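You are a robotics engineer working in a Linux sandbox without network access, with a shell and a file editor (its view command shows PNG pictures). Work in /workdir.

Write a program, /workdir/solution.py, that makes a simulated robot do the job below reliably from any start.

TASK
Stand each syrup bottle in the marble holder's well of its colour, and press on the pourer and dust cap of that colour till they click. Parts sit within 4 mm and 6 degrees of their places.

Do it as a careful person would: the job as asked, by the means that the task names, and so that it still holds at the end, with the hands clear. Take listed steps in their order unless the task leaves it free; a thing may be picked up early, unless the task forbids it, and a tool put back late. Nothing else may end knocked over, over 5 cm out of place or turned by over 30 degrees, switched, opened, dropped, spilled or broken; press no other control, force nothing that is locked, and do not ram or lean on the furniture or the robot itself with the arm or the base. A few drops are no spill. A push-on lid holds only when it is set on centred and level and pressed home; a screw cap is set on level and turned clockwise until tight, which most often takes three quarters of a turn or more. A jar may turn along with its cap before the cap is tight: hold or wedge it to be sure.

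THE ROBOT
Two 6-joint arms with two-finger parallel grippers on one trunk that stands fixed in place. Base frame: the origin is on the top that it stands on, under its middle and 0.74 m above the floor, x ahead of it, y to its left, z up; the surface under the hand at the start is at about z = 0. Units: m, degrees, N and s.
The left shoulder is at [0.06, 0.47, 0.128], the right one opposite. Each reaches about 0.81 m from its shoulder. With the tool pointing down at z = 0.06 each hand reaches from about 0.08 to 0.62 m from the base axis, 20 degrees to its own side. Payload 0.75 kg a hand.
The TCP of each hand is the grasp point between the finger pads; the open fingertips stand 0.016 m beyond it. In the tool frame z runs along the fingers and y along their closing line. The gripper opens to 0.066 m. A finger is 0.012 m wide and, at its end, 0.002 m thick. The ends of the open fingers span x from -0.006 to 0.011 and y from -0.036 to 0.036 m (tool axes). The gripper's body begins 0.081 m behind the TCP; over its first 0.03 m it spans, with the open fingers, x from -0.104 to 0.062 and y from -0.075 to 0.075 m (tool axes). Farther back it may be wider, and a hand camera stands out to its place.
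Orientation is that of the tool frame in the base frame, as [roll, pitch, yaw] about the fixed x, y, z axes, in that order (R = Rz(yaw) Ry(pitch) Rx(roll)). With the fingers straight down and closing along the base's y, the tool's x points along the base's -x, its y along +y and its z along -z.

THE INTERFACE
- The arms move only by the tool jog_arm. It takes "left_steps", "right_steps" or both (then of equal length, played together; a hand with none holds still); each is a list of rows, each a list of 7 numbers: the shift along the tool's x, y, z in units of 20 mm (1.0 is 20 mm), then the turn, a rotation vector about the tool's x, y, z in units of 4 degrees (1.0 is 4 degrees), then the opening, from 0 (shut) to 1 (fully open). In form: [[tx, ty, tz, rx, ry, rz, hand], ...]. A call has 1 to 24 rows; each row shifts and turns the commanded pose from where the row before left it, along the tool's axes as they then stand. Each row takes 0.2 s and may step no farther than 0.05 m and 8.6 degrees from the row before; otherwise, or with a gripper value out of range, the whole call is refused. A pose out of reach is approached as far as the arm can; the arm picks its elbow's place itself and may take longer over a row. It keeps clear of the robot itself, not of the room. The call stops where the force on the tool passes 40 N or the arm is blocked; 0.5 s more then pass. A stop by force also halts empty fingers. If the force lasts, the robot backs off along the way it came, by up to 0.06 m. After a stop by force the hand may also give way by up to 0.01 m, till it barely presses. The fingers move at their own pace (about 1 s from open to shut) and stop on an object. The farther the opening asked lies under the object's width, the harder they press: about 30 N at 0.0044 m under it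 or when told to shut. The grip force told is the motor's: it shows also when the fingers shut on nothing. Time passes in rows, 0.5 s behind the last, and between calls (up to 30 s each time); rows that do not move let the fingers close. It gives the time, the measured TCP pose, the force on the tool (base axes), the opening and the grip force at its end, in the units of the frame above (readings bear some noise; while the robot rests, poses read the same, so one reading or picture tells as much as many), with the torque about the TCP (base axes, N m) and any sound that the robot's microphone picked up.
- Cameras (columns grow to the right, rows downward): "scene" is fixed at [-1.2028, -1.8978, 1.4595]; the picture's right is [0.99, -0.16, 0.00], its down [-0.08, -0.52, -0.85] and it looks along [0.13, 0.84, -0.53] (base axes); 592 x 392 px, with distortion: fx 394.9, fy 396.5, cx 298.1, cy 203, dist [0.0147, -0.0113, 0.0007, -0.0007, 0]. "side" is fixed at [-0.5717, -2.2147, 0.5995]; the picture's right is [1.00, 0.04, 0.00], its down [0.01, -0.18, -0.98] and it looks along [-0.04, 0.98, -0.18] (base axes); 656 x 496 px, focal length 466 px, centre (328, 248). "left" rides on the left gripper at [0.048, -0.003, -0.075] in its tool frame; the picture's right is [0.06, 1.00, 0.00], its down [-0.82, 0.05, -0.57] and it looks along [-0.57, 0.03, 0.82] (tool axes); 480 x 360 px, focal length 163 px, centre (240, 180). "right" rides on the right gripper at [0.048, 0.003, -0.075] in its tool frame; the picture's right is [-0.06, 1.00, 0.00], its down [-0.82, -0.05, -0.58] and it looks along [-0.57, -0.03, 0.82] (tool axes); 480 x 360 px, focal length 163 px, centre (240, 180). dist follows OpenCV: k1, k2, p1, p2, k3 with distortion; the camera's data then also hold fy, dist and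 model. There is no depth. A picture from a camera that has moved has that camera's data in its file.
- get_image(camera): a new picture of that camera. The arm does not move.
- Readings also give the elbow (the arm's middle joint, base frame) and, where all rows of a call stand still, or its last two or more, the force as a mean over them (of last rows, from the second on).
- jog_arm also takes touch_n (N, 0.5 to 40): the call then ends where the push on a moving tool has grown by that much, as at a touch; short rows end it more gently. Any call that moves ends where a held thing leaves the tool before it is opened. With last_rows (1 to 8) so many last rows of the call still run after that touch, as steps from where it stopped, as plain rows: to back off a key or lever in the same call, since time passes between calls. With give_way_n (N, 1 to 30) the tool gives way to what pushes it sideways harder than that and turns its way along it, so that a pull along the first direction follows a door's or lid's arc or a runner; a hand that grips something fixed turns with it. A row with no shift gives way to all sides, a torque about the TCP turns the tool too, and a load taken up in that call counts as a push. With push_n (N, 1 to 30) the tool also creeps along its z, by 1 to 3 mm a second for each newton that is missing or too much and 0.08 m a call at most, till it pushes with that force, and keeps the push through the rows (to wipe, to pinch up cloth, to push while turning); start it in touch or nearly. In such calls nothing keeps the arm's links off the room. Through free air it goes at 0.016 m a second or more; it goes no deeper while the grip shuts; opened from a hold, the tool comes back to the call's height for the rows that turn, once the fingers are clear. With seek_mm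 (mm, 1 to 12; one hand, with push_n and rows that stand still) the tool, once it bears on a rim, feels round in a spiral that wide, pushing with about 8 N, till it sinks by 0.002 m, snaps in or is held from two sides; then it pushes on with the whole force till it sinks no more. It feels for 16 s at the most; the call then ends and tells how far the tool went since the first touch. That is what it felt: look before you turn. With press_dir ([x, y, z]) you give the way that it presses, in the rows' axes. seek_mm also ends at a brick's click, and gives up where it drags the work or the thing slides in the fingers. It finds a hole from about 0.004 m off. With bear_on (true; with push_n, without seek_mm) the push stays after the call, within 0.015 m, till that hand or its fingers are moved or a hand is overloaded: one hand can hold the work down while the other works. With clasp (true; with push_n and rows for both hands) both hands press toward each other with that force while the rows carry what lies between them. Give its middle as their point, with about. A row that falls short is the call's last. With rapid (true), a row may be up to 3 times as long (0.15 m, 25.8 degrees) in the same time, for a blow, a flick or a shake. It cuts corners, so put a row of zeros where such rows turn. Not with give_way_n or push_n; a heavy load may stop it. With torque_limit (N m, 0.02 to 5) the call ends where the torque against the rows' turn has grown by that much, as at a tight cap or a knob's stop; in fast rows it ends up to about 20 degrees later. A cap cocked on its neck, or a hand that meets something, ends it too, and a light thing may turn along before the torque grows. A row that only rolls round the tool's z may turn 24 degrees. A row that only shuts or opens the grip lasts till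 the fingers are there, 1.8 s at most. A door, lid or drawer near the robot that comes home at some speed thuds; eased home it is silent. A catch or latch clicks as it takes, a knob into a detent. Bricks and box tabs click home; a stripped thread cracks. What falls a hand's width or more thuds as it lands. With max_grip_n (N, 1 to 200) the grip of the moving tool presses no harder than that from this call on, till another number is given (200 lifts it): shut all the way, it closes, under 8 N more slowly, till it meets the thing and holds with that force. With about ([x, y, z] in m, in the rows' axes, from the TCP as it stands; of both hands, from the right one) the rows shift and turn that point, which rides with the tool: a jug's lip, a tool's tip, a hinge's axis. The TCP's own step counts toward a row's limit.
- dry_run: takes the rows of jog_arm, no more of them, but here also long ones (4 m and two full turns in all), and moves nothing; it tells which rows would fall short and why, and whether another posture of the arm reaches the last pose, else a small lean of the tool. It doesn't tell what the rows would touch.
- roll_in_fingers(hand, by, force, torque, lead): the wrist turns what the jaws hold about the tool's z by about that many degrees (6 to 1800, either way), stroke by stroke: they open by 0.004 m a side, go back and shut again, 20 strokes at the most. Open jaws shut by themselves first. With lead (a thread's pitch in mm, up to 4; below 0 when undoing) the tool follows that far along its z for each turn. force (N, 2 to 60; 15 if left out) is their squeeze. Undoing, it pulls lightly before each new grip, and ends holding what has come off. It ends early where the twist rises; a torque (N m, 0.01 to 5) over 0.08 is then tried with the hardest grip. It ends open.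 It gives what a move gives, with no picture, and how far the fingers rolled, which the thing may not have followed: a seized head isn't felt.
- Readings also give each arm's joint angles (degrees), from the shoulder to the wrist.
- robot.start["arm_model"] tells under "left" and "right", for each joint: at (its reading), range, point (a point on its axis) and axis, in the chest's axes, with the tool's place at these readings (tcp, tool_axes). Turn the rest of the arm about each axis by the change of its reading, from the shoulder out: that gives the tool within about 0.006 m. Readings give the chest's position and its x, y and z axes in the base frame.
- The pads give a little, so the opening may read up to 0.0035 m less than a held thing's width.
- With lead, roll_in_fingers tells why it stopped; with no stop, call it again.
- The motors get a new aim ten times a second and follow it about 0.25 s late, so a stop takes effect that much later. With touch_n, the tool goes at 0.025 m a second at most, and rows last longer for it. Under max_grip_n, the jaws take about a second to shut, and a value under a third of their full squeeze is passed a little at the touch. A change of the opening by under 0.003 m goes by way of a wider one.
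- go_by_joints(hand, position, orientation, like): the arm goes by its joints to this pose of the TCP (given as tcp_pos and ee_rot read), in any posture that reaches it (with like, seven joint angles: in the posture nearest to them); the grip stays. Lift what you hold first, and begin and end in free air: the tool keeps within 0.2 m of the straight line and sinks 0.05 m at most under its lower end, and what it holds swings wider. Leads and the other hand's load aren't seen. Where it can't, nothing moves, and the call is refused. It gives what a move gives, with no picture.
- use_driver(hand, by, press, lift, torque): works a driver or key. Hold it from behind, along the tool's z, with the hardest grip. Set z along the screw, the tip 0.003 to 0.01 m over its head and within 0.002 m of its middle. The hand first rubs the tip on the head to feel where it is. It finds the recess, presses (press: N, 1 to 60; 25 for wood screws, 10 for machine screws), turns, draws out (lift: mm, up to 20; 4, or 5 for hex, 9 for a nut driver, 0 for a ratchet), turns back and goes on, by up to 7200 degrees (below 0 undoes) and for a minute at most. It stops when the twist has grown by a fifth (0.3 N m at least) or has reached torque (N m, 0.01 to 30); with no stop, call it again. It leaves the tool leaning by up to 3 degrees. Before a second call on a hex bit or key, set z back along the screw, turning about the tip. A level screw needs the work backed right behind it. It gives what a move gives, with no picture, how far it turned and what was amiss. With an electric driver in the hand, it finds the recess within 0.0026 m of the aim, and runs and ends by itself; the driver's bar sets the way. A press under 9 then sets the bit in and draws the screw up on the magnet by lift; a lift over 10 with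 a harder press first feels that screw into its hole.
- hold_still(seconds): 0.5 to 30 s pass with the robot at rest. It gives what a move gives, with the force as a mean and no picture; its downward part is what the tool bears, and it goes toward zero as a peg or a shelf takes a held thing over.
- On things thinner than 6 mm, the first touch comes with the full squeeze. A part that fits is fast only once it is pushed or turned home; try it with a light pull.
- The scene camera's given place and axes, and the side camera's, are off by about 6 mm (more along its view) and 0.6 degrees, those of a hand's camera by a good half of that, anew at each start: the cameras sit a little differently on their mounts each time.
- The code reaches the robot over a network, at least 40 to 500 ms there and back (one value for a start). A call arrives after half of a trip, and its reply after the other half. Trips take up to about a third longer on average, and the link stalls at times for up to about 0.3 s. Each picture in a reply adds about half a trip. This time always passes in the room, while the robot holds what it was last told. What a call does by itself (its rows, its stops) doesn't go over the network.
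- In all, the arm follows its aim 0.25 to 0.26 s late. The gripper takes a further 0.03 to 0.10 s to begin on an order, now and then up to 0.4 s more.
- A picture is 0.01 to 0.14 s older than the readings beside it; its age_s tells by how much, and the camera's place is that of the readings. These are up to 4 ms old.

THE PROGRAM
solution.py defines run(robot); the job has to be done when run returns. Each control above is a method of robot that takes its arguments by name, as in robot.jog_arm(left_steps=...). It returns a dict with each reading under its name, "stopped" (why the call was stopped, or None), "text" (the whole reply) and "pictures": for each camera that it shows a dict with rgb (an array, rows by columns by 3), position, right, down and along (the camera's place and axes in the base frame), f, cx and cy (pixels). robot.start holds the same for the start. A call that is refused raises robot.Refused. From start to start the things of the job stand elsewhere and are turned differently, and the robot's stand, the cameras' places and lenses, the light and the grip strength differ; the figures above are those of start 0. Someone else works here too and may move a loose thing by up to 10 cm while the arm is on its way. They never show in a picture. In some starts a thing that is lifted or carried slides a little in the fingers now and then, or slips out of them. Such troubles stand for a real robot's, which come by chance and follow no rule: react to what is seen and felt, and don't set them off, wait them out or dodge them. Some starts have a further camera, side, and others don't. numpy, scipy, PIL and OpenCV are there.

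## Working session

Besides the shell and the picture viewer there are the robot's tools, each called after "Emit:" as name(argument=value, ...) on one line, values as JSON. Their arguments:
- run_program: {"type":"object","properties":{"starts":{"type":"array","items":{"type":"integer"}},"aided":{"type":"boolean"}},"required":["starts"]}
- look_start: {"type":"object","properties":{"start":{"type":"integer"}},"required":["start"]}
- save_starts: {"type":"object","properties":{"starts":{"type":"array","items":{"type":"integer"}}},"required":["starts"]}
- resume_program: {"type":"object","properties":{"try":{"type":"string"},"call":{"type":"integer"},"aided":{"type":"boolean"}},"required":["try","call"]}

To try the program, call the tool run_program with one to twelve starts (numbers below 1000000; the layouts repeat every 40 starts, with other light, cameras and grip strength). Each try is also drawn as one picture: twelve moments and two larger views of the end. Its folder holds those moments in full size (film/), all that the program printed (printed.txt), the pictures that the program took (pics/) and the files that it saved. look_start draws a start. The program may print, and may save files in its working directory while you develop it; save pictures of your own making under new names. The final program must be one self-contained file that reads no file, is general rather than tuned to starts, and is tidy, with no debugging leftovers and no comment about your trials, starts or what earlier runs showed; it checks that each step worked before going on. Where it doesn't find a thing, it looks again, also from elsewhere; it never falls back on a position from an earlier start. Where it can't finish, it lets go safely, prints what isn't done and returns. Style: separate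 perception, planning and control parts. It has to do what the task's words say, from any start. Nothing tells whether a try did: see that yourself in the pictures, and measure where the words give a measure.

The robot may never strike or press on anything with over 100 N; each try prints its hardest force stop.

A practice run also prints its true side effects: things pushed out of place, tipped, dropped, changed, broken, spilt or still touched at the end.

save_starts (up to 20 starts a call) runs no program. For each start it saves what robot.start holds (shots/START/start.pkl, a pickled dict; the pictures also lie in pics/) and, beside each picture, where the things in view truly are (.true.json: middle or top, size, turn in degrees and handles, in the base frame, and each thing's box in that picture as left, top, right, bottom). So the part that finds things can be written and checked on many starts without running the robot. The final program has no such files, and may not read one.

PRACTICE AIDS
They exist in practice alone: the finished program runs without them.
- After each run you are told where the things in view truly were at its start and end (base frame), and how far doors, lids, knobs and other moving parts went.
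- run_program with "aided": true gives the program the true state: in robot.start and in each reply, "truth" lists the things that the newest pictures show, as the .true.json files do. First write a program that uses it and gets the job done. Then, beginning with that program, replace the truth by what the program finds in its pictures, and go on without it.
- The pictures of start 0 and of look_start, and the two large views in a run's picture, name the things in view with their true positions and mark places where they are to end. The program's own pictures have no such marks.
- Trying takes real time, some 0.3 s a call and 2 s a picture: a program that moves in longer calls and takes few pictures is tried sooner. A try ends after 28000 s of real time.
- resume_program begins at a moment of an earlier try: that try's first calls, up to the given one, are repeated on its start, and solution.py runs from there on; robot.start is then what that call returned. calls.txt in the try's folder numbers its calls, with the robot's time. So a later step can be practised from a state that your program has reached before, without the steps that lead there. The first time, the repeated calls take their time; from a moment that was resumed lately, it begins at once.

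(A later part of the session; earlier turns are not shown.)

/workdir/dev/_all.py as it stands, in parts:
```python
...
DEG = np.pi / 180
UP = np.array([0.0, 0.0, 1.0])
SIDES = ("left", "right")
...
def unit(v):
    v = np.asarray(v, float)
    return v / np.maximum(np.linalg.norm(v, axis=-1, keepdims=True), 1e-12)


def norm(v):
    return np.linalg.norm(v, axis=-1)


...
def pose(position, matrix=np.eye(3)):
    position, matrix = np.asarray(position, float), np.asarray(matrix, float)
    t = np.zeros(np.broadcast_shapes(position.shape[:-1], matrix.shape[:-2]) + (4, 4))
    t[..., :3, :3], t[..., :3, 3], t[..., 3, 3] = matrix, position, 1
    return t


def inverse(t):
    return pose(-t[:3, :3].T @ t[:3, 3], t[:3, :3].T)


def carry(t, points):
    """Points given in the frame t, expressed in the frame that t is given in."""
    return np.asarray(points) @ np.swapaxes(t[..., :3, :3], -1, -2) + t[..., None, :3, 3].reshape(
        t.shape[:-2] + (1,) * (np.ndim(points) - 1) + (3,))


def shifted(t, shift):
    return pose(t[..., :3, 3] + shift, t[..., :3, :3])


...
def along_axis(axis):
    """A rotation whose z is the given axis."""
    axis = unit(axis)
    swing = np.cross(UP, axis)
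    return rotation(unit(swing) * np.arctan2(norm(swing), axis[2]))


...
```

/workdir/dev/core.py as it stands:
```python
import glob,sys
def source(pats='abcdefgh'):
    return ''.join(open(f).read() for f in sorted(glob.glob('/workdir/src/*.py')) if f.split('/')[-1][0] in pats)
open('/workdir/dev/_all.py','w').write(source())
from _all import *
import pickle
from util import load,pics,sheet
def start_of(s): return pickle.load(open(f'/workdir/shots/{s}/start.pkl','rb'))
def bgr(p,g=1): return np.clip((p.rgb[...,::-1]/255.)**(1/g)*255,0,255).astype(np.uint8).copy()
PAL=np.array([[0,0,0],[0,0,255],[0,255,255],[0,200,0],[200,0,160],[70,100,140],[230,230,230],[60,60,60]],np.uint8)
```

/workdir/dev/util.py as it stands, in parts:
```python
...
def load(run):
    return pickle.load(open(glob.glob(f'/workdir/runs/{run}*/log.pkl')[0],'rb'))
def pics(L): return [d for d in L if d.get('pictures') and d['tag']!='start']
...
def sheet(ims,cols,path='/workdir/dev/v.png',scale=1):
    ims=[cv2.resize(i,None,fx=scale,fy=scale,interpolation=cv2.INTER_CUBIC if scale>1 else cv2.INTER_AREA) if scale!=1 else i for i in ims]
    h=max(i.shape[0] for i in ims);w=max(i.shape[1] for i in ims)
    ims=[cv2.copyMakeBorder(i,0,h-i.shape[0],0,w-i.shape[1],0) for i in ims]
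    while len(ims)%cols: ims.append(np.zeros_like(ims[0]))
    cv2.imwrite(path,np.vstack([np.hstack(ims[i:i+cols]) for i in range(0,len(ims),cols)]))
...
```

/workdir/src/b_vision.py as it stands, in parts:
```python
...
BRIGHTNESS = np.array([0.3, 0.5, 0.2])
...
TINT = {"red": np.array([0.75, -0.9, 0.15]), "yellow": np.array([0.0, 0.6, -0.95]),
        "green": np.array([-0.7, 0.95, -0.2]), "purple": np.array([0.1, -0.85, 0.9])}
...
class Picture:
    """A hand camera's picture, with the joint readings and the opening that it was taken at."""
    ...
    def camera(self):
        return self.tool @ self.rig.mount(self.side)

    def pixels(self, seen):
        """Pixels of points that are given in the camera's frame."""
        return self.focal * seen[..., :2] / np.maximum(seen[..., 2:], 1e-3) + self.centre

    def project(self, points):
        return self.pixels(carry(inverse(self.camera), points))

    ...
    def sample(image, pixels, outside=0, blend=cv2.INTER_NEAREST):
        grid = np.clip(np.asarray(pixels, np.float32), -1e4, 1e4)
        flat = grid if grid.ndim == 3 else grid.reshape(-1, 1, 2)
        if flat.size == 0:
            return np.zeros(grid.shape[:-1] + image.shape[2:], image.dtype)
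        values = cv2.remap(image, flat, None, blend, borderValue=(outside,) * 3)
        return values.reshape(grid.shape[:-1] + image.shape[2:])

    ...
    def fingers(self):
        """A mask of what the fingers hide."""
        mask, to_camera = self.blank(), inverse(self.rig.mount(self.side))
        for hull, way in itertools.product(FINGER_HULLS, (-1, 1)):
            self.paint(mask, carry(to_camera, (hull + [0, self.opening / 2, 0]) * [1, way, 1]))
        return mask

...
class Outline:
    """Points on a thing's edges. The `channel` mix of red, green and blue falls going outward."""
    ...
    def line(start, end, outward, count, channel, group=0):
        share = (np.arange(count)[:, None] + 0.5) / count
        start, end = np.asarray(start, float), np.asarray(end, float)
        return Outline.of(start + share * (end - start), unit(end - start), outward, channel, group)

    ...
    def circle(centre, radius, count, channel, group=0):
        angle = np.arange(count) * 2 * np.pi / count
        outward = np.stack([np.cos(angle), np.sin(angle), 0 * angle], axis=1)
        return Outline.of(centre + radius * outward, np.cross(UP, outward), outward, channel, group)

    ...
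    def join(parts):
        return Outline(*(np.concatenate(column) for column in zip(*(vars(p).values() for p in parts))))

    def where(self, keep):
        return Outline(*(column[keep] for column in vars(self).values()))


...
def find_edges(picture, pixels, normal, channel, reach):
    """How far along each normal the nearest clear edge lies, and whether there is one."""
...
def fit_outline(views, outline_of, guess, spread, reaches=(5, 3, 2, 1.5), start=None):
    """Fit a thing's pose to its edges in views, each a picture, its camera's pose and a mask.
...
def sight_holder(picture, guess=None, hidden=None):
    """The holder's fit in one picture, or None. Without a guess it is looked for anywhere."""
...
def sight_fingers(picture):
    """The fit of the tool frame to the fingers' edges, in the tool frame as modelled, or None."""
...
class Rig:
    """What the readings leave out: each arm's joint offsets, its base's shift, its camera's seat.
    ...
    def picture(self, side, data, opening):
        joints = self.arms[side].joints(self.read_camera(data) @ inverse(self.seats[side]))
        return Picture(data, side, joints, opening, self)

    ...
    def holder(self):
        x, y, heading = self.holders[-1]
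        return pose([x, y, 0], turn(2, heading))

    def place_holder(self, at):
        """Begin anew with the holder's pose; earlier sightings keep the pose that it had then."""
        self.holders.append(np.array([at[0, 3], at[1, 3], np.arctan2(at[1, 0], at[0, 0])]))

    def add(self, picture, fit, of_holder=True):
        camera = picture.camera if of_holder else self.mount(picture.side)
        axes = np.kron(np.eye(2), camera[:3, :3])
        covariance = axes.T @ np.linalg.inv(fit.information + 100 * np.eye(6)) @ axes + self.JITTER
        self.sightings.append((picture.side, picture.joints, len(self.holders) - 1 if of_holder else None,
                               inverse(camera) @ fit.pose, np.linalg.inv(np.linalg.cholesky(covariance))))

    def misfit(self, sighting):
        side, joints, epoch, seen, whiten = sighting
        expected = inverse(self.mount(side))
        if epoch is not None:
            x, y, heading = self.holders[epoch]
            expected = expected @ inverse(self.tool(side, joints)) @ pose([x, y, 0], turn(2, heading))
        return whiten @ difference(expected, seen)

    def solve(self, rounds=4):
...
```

View /workdir/dev/v.png

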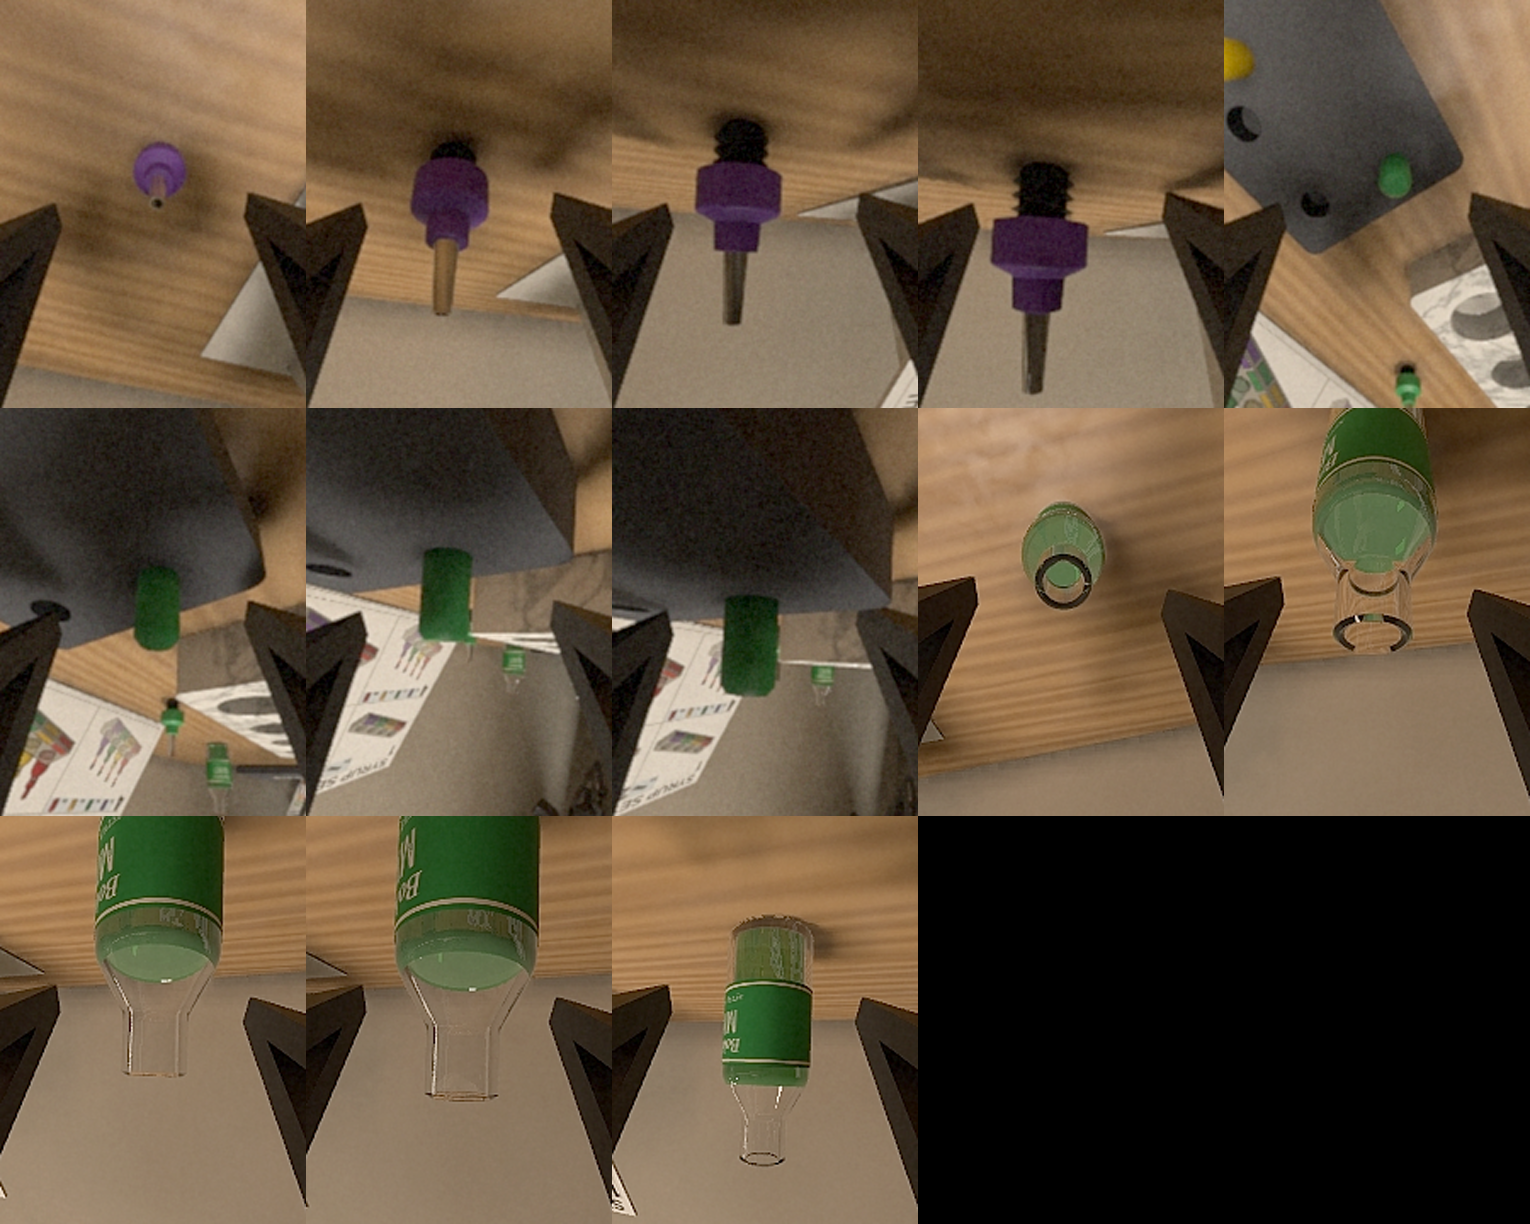

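```bash
cd /workdir; cat > src/c_parts.py <<'E'


# ---- the parts, which are solids of revolution standing on z = 0 ----

def rings(profile, count=16):
    """Points round a profile of (height, radius) pairs."""
    height, radius = np.asarray(profile, float).T
    angle = np.arange(count) * 2 * np.pi / count
    return np.stack([np.outer(radius, np.cos(angle)), np.outer(radius, np.sin(angle)),
                     np.outer(height, np.ones(count))], axis=-1).reshape(-1, 3)


def contour(profile, eye, channel, group=0, spacing=0.0015):
    """The outline of a convex solid of revolution as it is seen from `eye`."""
    height, radius = np.asarray(profile, float).T
    out, bearing = np.hypot(eye[0], eye[1]) + 1e-9, np.arctan2(eye[1], eye[0])
    faces = np.vstack([[0, -1], unit(np.c_[np.diff(height), -np.diff(radius)]), [0, 1]])
    parts = []
    for i, (z, r) in enumerate(zip(height, radius)):
        rim = Outline.circle(UP * z, r, max(12, int(2 * np.pi * r / spacing)), channel, group)
        facing = [n[0] * (rim.outward @ eye - r) + n[1] * (eye[2] - z) > 0 for n in faces[i:i + 2]]
        sharp = unit(faces[i] + faces[i + 1])
        rim.outward = sharp[0] * rim.outward + sharp[1] * UP
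        parts.append(rim.where(facing[0] != facing[1]))
        n = faces[i + 1]
        cosine = (r - n[1] / n[0] * (eye[2] - z)) / out if n[0] > 1e-6 else 2
        for angle in bearing + np.array([-1, 1]) * np.arccos(cosine) if abs(cosine) < 1 else ():
            ray = np.array([np.cos(angle), np.sin(angle), 0])
            start, end = r * ray + UP * z, radius[i + 1] * ray + UP * height[i + 1]
            count = max(1, int(norm(np.cross(end - start, unit(eye - start))) / spacing))
            parts.append(Outline.line(start, end, n[0] * ray + n[1] * UP, count, channel, group))
    return Outline.join(parts)


def in_line_with(points, profile, eye, margin=0.0008):
    """Which points are seen in front of or behind a convex solid of revolution."""
    solid = rings(profile)
    view = along_axis(solid.mean(axis=0) - eye)
    distance = norm(solid.mean(axis=0) - eye)
    solid, points = ((p[:, :2] / p[:, 2:] * distance) for p in ((solid - eye) @ view, (points - eye) @ view))
    hull = cv2.convexHull(solid.astype(np.float32))[:, 0]
    inward = unit(np.roll(hull, -1, axis=0) - hull) @ np.array([[0, 1], [-1, 0]])
    return (points @ inward.T - (hull * inward).sum(axis=1)).min(axis=1) > -margin
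E
cd dev; cat > dims.py <<'E'
from core import *
from scipy.optimize import least_squares
def rig_for(run):
    L=load(run);rig=Rig(L[0])
    P=[rig.picture(d['hand'],d['pictures'][d['hand']],d['state'][d['hand']+'_grip_width']) for d in pics(L)]
    for s in SIDES:
        Q=[p for p in P if p.side==s];c=Picture(dict(rgb=np.percentile([p.rgb for p in Q],85,axis=0).astype(np.uint8),f=163.1,cx=240,cy=180),s,Q[0].joints,.066,rig)
        f=sight_fingers(c);rig.add(c,f,False)
    rig.solve()
    for p in P:
        f=sight_holder(p)
        if f:
            if not rig.holders: rig.place_holder(f.pose)
            rig.add(p,f)
    rig.solve()
    for s in SIDES:e=rig.errors[s];print(e[:6]/DEG,e[6:12]*1000,e[12:]/DEG)
    print(np.array([norm(rig.misfit(s)) for s in rig.sightings]).round(1)[:8])
    return rig
if __name__=='__main__':
    rig=rig_for('006_start3');pickle.dump(rig,open('rig3.pkl','wb'))
    rig=rig_for('006_start0');pickle.dump(rig,open('rig0.pkl','wb'))
E
python3 dims.py
cat > dims2.py <<'E'
from core import *
from scipy.optimize import least_squares
rig=pickle.load(open('rig3.pkl','rb'));L=load('007');T={t['name']:t for t in L[0]['truth']}
off=rig.holder[:3,3]-np.r_[T['marble bottle holder']['centre'][:2],0]
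P=[(d['tag'],rig.picture(d['hand'],d['pictures'][d['hand']],.066)) for d in pics(L)]
def run(name,z0,v0,prof,use,chan):
    Q=[p for n,p in P if n==name];Q=[Q[i] for i in use]
    at=pose(np.r_[T[name]['centre'][:2],z0]+off);v=np.array(v0)/1000
    def outl(v,eye):
        ps=prof(v);o=[]
        for i,(pr,ch) in enumerate(ps):
            if ch is None: continue
            c=contour(pr,eye,ch)
            for j,(p2,c2) in enumerate(ps):
                if j!=i:c=c.where(~in_line_with(c.points,p2,eye))
            o.append(c)
        return Outline.join(o)
    V=[(p,p.camera,p.fingers()) for p in Q]
    for it in range(5):
        f=fit_outline(V,lambda e:outl(v,e),at,[.004,.004,.002,1e-4,1e-4,1e-4],(6,4,2,1.5) if it==0 else (2,1.5));at=f.pose
        obs=[]
        for p in Q:
            rel=inverse(p.camera)@at;eye=inverse(rel)[:3,3];o=outl(v,eye);seen=carry(rel,o.points);px=p.pixels(seen)
            pl=np.cross(seen,o.tangent@rel[:3,:3].T);pl*=np.sign((pl*(o.outward@rel[:3,:3].T)).sum(1))[:,None];n=unit(pl[:,:2])
            m,ok=find_edges(p,px,n,o.channel,3 if it<2 else 1.5);ok&=p.sample(p.fingers(),px,1)==0;obs.append((px+m[:,None]*n)[ok])
        def res(u):
            out=[]
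            for p,e in zip(Q,obs):
                hs=[cv2.convexHull((p.project(carry(shifted(at,u[-3:]),rings(pr,64)))*1000).astype(np.float32)) for pr,ch in prof(u[:-3]) if ch is not None]
                out+=[max(cv2.pointPolygonTest(h,tuple(x*1000),True) for h in hs)/1000 for x in e]
            return np.r_[out,(u[:-3]-np.array(v0)/1000)*100]
        r=least_squares(res,np.r_[v,0,0,0]+1e-9,loss='soft_l1',f_scale=.3,jac=lambda u:np.array([(res(u+d)-res(u-d))/1e-4 for d in np.eye(len(u))*5e-5]).T,max_nfev=6);v=r.x[:-3];at=shifted(at,r.x[-3:])
    print(name,v*1000,at[:3,3]*1000,np.r_[T[name]['centre'][:2],z0]*1000+off*1000,np.median(abs(r.fun)),f.matched,f.expected)
    return at,v,Q
def show(at,profs,Q,out):
    for p in Q:
        c=p.project(carry(at,np.mean([rings(x).mean(0) for x in profs],0))).astype(int);x0,y0=c[0]-45,max(c[1]-70,0)
        a=cv2.resize(bgr(p,1.6)[y0:y0+140,x0:x0+90],None,fx=4,fy=4,interpolation=cv2.INTER_CUBIC)
        for pr in profs:
            o=contour(pr,carry(inverse(at),p.camera[:3,3]),BRIGHTNESS,spacing=.002)
            for q in (p.project(carry(at,o.points))-[x0,y0]+.5)*4:cv2.circle(a,tuple(q.astype(int)),1,(0,255,255),-1)
        out.append(a)
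out=[]
pp=lambda v:[([(.015,v[0]),(v[1],v[0]),(v[2],v[3])],TINT['purple']),([(v[2],v[4]),(v[5],v[4])],TINT['purple']),([(v[5],.0035),(.062,.003)],None)]
at,v,Q=run('purple pourer',0,[13.5,27,31,7.5,6.5,39],pp,[0,1,2,3],None)
show(at,[x[0] for x in pp(v)]+[[(0,.0065),(.003,.008),(.015,.008)]],Q[1:],out)
pc=lambda v:[([(0,v[0]),(v[1],v[2]),(.027,v[3])],TINT['green'])]
at,v,Q=run('green dust cap',.026,[8,24,7.5,5.5],pc,[0,1,2,3],None);show(at,[pc(v)[0][0]],Q[2:3],out)
pb=lambda v:[([(.036,v[0]),(v[1],v[0])],TINT['green'])]
name='mint syrup bottle';Q=[p for n,p in P if n==name];at=pose(np.r_[T[name]['centre'][:2],0]+off)
ring=lambda e:Outline.join([Outline.circle(UP*.125,.011,40,-BRIGHTNESS),Outline.circle(UP*.125,.0085,30,BRIGHTNESS)])
f=fit_outline([(p,p.camera,p.fingers()) for p in Q[:2]],ring,at,[.004,.004,.002,1e-4,1e-4,1e-4]);print(f.pose[:3,3]*1000,at[:3,3]*1000,f.matched,f.expected)
show(f.pose,[[(0,.024),(.036,.024)],[(.036,.024),(.076,.024)],[(.076,.024),(.085,.024),(.106,.011)],[(.106,.011),(.125,.011)],[(.1249,.0085),(.125,.0085)]],[Q[4]],out)
show(f.pose,[[(.106,.011),(.125,.011)],[(.1249,.0085),(.125,.0085)]],[Q[0],Q[1],Q[3]],out)
sheet(out,4)
E
python3 dims2.py
```

```text
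[-0.46 -0.09 -0.48  1.05  2.1  -0.08] [ 1.23 -1.63 -3.09 -2.62 -0.52  1.48] [-0.2  -0.03 -0.35]
[ 0.61  0.5   0.17 -2.58  1.53 -5.17] [-1.23  1.63  1.15  5.32  0.5   4.53] [ 0.11 -0.18  0.09]
[1.5 1.8 0.8 1.1 0.7 0.4 0.6 0.8]
[-0.14 -0.25 -0.77 -0.57 -2.91 -0.24] [-4.46 -0.05 -2.4   6.64 -0.93  0.97] [-0.18 -0.09 -0.24]
[-0.42 -0.44 -0.09 -0.1   0.18 -1.09] [ 4.46  0.05 -1.88  1.23  4.15  0.9 ] [-0.03  0.06 -0.2 ]
[2.2 2.6 1.3 0.9 1.1 0.7 0.9 1. ]
purple pourer [13.15 28.4  30.91  7.46  7.01 39.17] [ 492.4  -383.91   -4.78] [ 494.61 -383.55    0.  ] 0.26842393125580355 113 256
green dust cap [ 7.86 23.74  7.83  5.44] [ 287.74 -177.09   23.87] [ 289.61 -177.55   26.  ] 0.22957366203235305 98 214
[481.31 328.75   1.11] [482.61 329.45   0.  ] 58 140
```

View /workdir/dev/v.png

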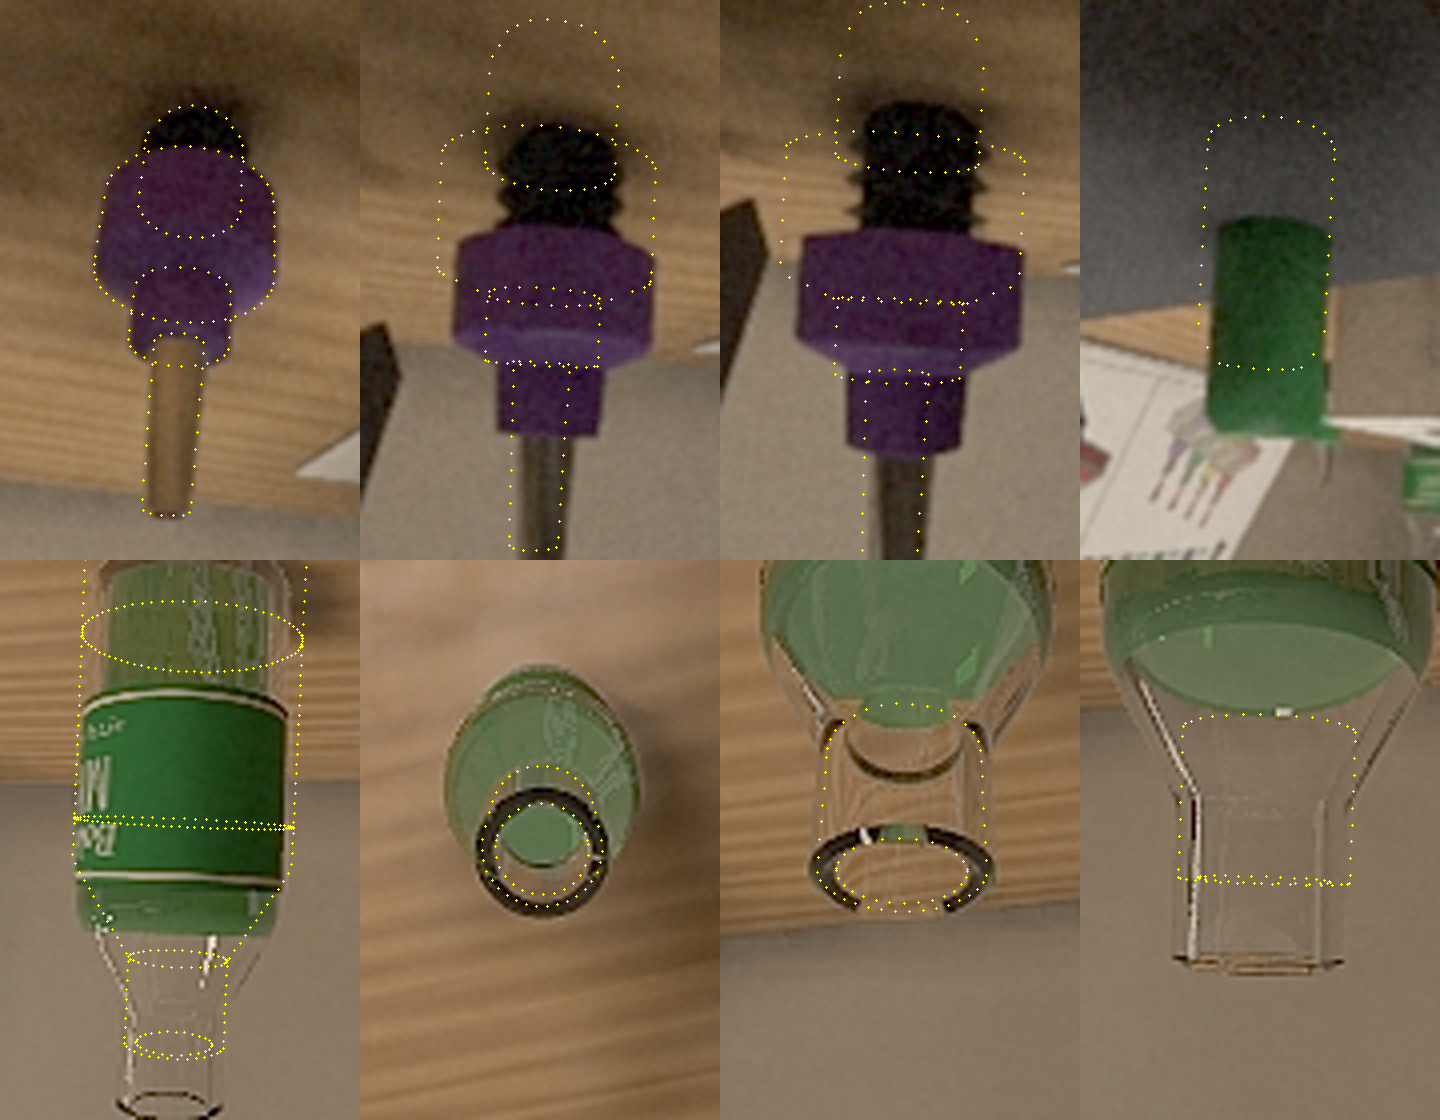

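```bash
cd /workdir; ls; ls src dev runs; wc -l src/*.py dev/*.py; cat src/a_geometry.py
```

```text
dev
pics
runs
shots
solution.py
src
start0
dev:
_all.py
cal1.pkl
cal1.py
cal2.py
cols.py
core.py
dims.py
dims2.py
e1.py
e2.py
e3.py
ex2lib.py
explib.py
fing.py
hfit.py
kin.py
lag.py
layouts.py
maps.py
maps0.png
maps1.png
rig0.pkl
rig3.pkl
t1.py
t2.py
util.py
v.png

runs:
002_start1
004_start0
005_start0
006_start0
006_start29
006_start3
007_start3

src:
a_geometry.py
b_vision.py
c_parts.py
  161 src/a_geometry.py
  389 src/b_vision.py
   43 src/c_parts.py
  593 dev/_all.py
   15 dev/cal1.py
   34 dev/cal2.py
   13 dev/cols.py
   10 dev/core.py
   21 dev/dims.py
   55 dev/dims2.py
   37 dev/e1.py
   21 dev/e2.py
   26 dev/e3.py
   43 dev/ex2lib.py
   42 dev/explib.py
   70 dev/fing.py
   74 dev/hfit.py
   20 dev/kin.py
   24 dev/lag.py
   14 dev/layouts.py
   24 dev/maps.py
   20 dev/t1.py
    7 dev/t2.py
   20 dev/util.py
 1776 total
"""Stand four syrup bottles in their wells, then press on their pourers and dust caps.

The file has five parts: geometry, perception, planning, control and the job itself.
Lengths are in metres, angles in radians, and poses are 4 x 4 matrices.
"""
import itertools
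from dataclasses import dataclass, field
from functools import cached_property

import cv2
import numpy as np
from scipy.ndimage import gaussian_filter1d
from scipy.spatial.transform import Rotation

# ======================================================================================
# GEOMETRY: frames, the arms' kinematics and the shapes of the things
# ======================================================================================

DEG = np.pi / 180
UP = np.array([0.0, 0.0, 1.0])
SIDES = ("left", "right")
COLOURS = ("red", "yellow", "green", "purple")
FULL_OPENING = 0.066


def unit(v):
    v = np.asarray(v, float)
    return v / np.maximum(np.linalg.norm(v, axis=-1, keepdims=True), 1e-12)


def norm(v):
    return np.linalg.norm(v, axis=-1)


def wrap(angle):
    return (angle + np.pi) % (2 * np.pi) - np.pi


def turn(axis, angle):
    """Rotation matrices about the x (0), y (1) or z (2) axis, for any array of angles."""
    angle = np.asarray(angle, float)
    i, j = (axis + 1) % 3, (axis + 2) % 3
    r = np.zeros(angle.shape + (3, 3))
    r[..., axis, axis] = 1
    r[..., i, i] = r[..., j, j] = np.cos(angle)
    r[..., j, i] = np.sin(angle)
    r[..., i, j] = -np.sin(angle)
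    return r


def rotation(vector):
    return cv2.Rodrigues(np.asarray(vector, float))[0]


def rotation_vector(matrix):
    return Rotation.from_matrix(matrix).as_rotvec()


def pose(position, matrix=np.eye(3)):
    position, matrix = np.asarray(position, float), np.asarray(matrix, float)
    t = np.zeros(np.broadcast_shapes(position.shape[:-1], matrix.shape[:-2]) + (4, 4))
    t[..., :3, :3], t[..., :3, 3], t[..., 3, 3] = matrix, position, 1
    return t


def inverse(t):
    return pose(-t[:3, :3].T @ t[:3, 3], t[:3, :3].T)


def carry(t, points):
    """Points given in the frame t, expressed in the frame that t is given in."""
    return np.asarray(points) @ np.swapaxes(t[..., :3, :3], -1, -2) + t[..., None, :3, 3].reshape(
        t.shape[:-2] + (1,) * (np.ndim(points) - 1) + (3,))


def shifted(t, shift):
    return pose(t[..., :3, 3] + shift, t[..., :3, :3])


def nudged(t, step):
    """The pose moved by a six-vector: a shift, then a turn about its own origin."""
    return pose(t[:3, 3] + step[:3], rotation(step[3:6]) @ t[:3, :3])


def difference(t, origin):
    """The six-vector that nudges `origin` to `t`."""
    return np.r_[t[:3, 3] - origin[:3, 3], rotation_vector(t[:3, :3] @ origin[:3, :3].T)]


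def square_up(matrix):
    u, _, vt = np.linalg.svd(matrix)
    return u @ vt


def along_axis(axis):
    """A rotation whose z is the given axis."""
    axis = unit(axis)
    swing = np.cross(UP, axis)
    return rotation(unit(swing) * np.arctan2(norm(swing), axis[2]))


def lean(t):
    """The angle of a pose's z from the vertical."""
    return np.arccos(np.clip(t[2, 2], -1, 1))


class Kinematics:
    """One arm: waist, shoulder, elbow, forearm roll, wrist pitch and wrist roll."""

    def __init__(self, model, chest):
        point = np.array(model["point"])[[1, 3, 5]] + chest
        tcp = np.array(model["tcp"]) + chest
        self.shoulder = point[0]
        self.upper, self.fore, self.hand = norm(np.diff(np.vstack([point, tcp]), axis=0))
        upper = point[1] - point[0]
        heading = np.cross(model["axis"][1], UP)
        self.crank = np.arctan2(upper @ heading, upper[2]) - model["at"][1] * DEG
        self.limits = np.array(model["range"])[[0, 1, 3, 4, 5, 6]] * DEG

    def links(self, q):
        """The elbow, the wrist, the forearm's rotation and the tool's pose."""
        waist = turn(2, q[..., 0])
        upper = waist @ turn(1, q[..., 1] + self.crank)
        fore = waist @ turn(1, q[..., 1] + q[..., 2])
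        tool = fore @ turn(2, q[..., 3]) @ turn(1, q[..., 4]) @ turn(2, q[..., 5])
        elbow = self.shoulder + self.upper * upper[..., 2]
        wrist = elbow + self.fore * fore[..., 2]
        return elbow, wrist, fore, pose(wrist + self.hand * tool[..., 2], tool)

    def tool(self, q):
        return self.links(np.asarray(q))[3]

    def jacobian(self, q):
        here = self.tool(q)
        return np.array([difference(t, here) for t in self.tool(q + 1e-5 * np.eye(6))]).T / 1e-5

    def joints(self, t):
        """Joint angles for tool poses, with the elbow up; NaN where the arm is too short."""
        x, y, z = np.moveaxis(t[..., :3, 3] - self.hand * t[..., :3, 2] - self.shoulder, -1, 0)
        out = np.hypot(x, y)
        cosine = (out ** 2 + z ** 2 - self.upper ** 2 - self.fore ** 2) / (2 * self.upper * self.fore)
        bend = np.arccos(np.where(abs(cosine) < 1, cosine, np.nan))
        raised = np.arctan2(out, z) - np.arctan2(self.fore * np.sin(bend),
                                                 self.upper + self.fore * np.cos(bend))
        waist = np.arctan2(y, x)
        m = np.swapaxes(turn(2, waist) @ turn(1, raised + bend), -1, -2) @ t[..., :3, :3]
        return np.stack([waist, raised - self.crank, bend + self.crank,
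                         np.arctan2(m[..., 1, 2], m[..., 0, 2]), np.arccos(np.clip(m[..., 2, 2], -1, 1)),
                         np.arctan2(m[..., 2, 1], -m[..., 2, 0])], axis=-1)

    def slack(self, q):
        """How far joint angles are from a limit or a singular posture; negative when past it."""
        low = np.maximum(self.limits[:, 0], np.array([-180, -180, 24, -100, 12, -180]) * DEG)
        high = np.minimum(self.limits[:, 1], np.array([180, 180, 168, 100, 180, 180]) * DEG)
        return np.nan_to_num(np.minimum(q - low, high - q), nan=-1.0).min(axis=-1)


HOLDER_SIZE = np.array([0.320, 0.100, 0.042])
WELL_PITCH, WELL_OFFSET, WELL_RADIUS = 0.076, 0.011, 0.0253
LABEL_OFFSET, LABEL_SIZE = -0.034, (0.0645, 0.0206)
STAND_SIZE = np.array([0.235, 0.120, 0.026])
```

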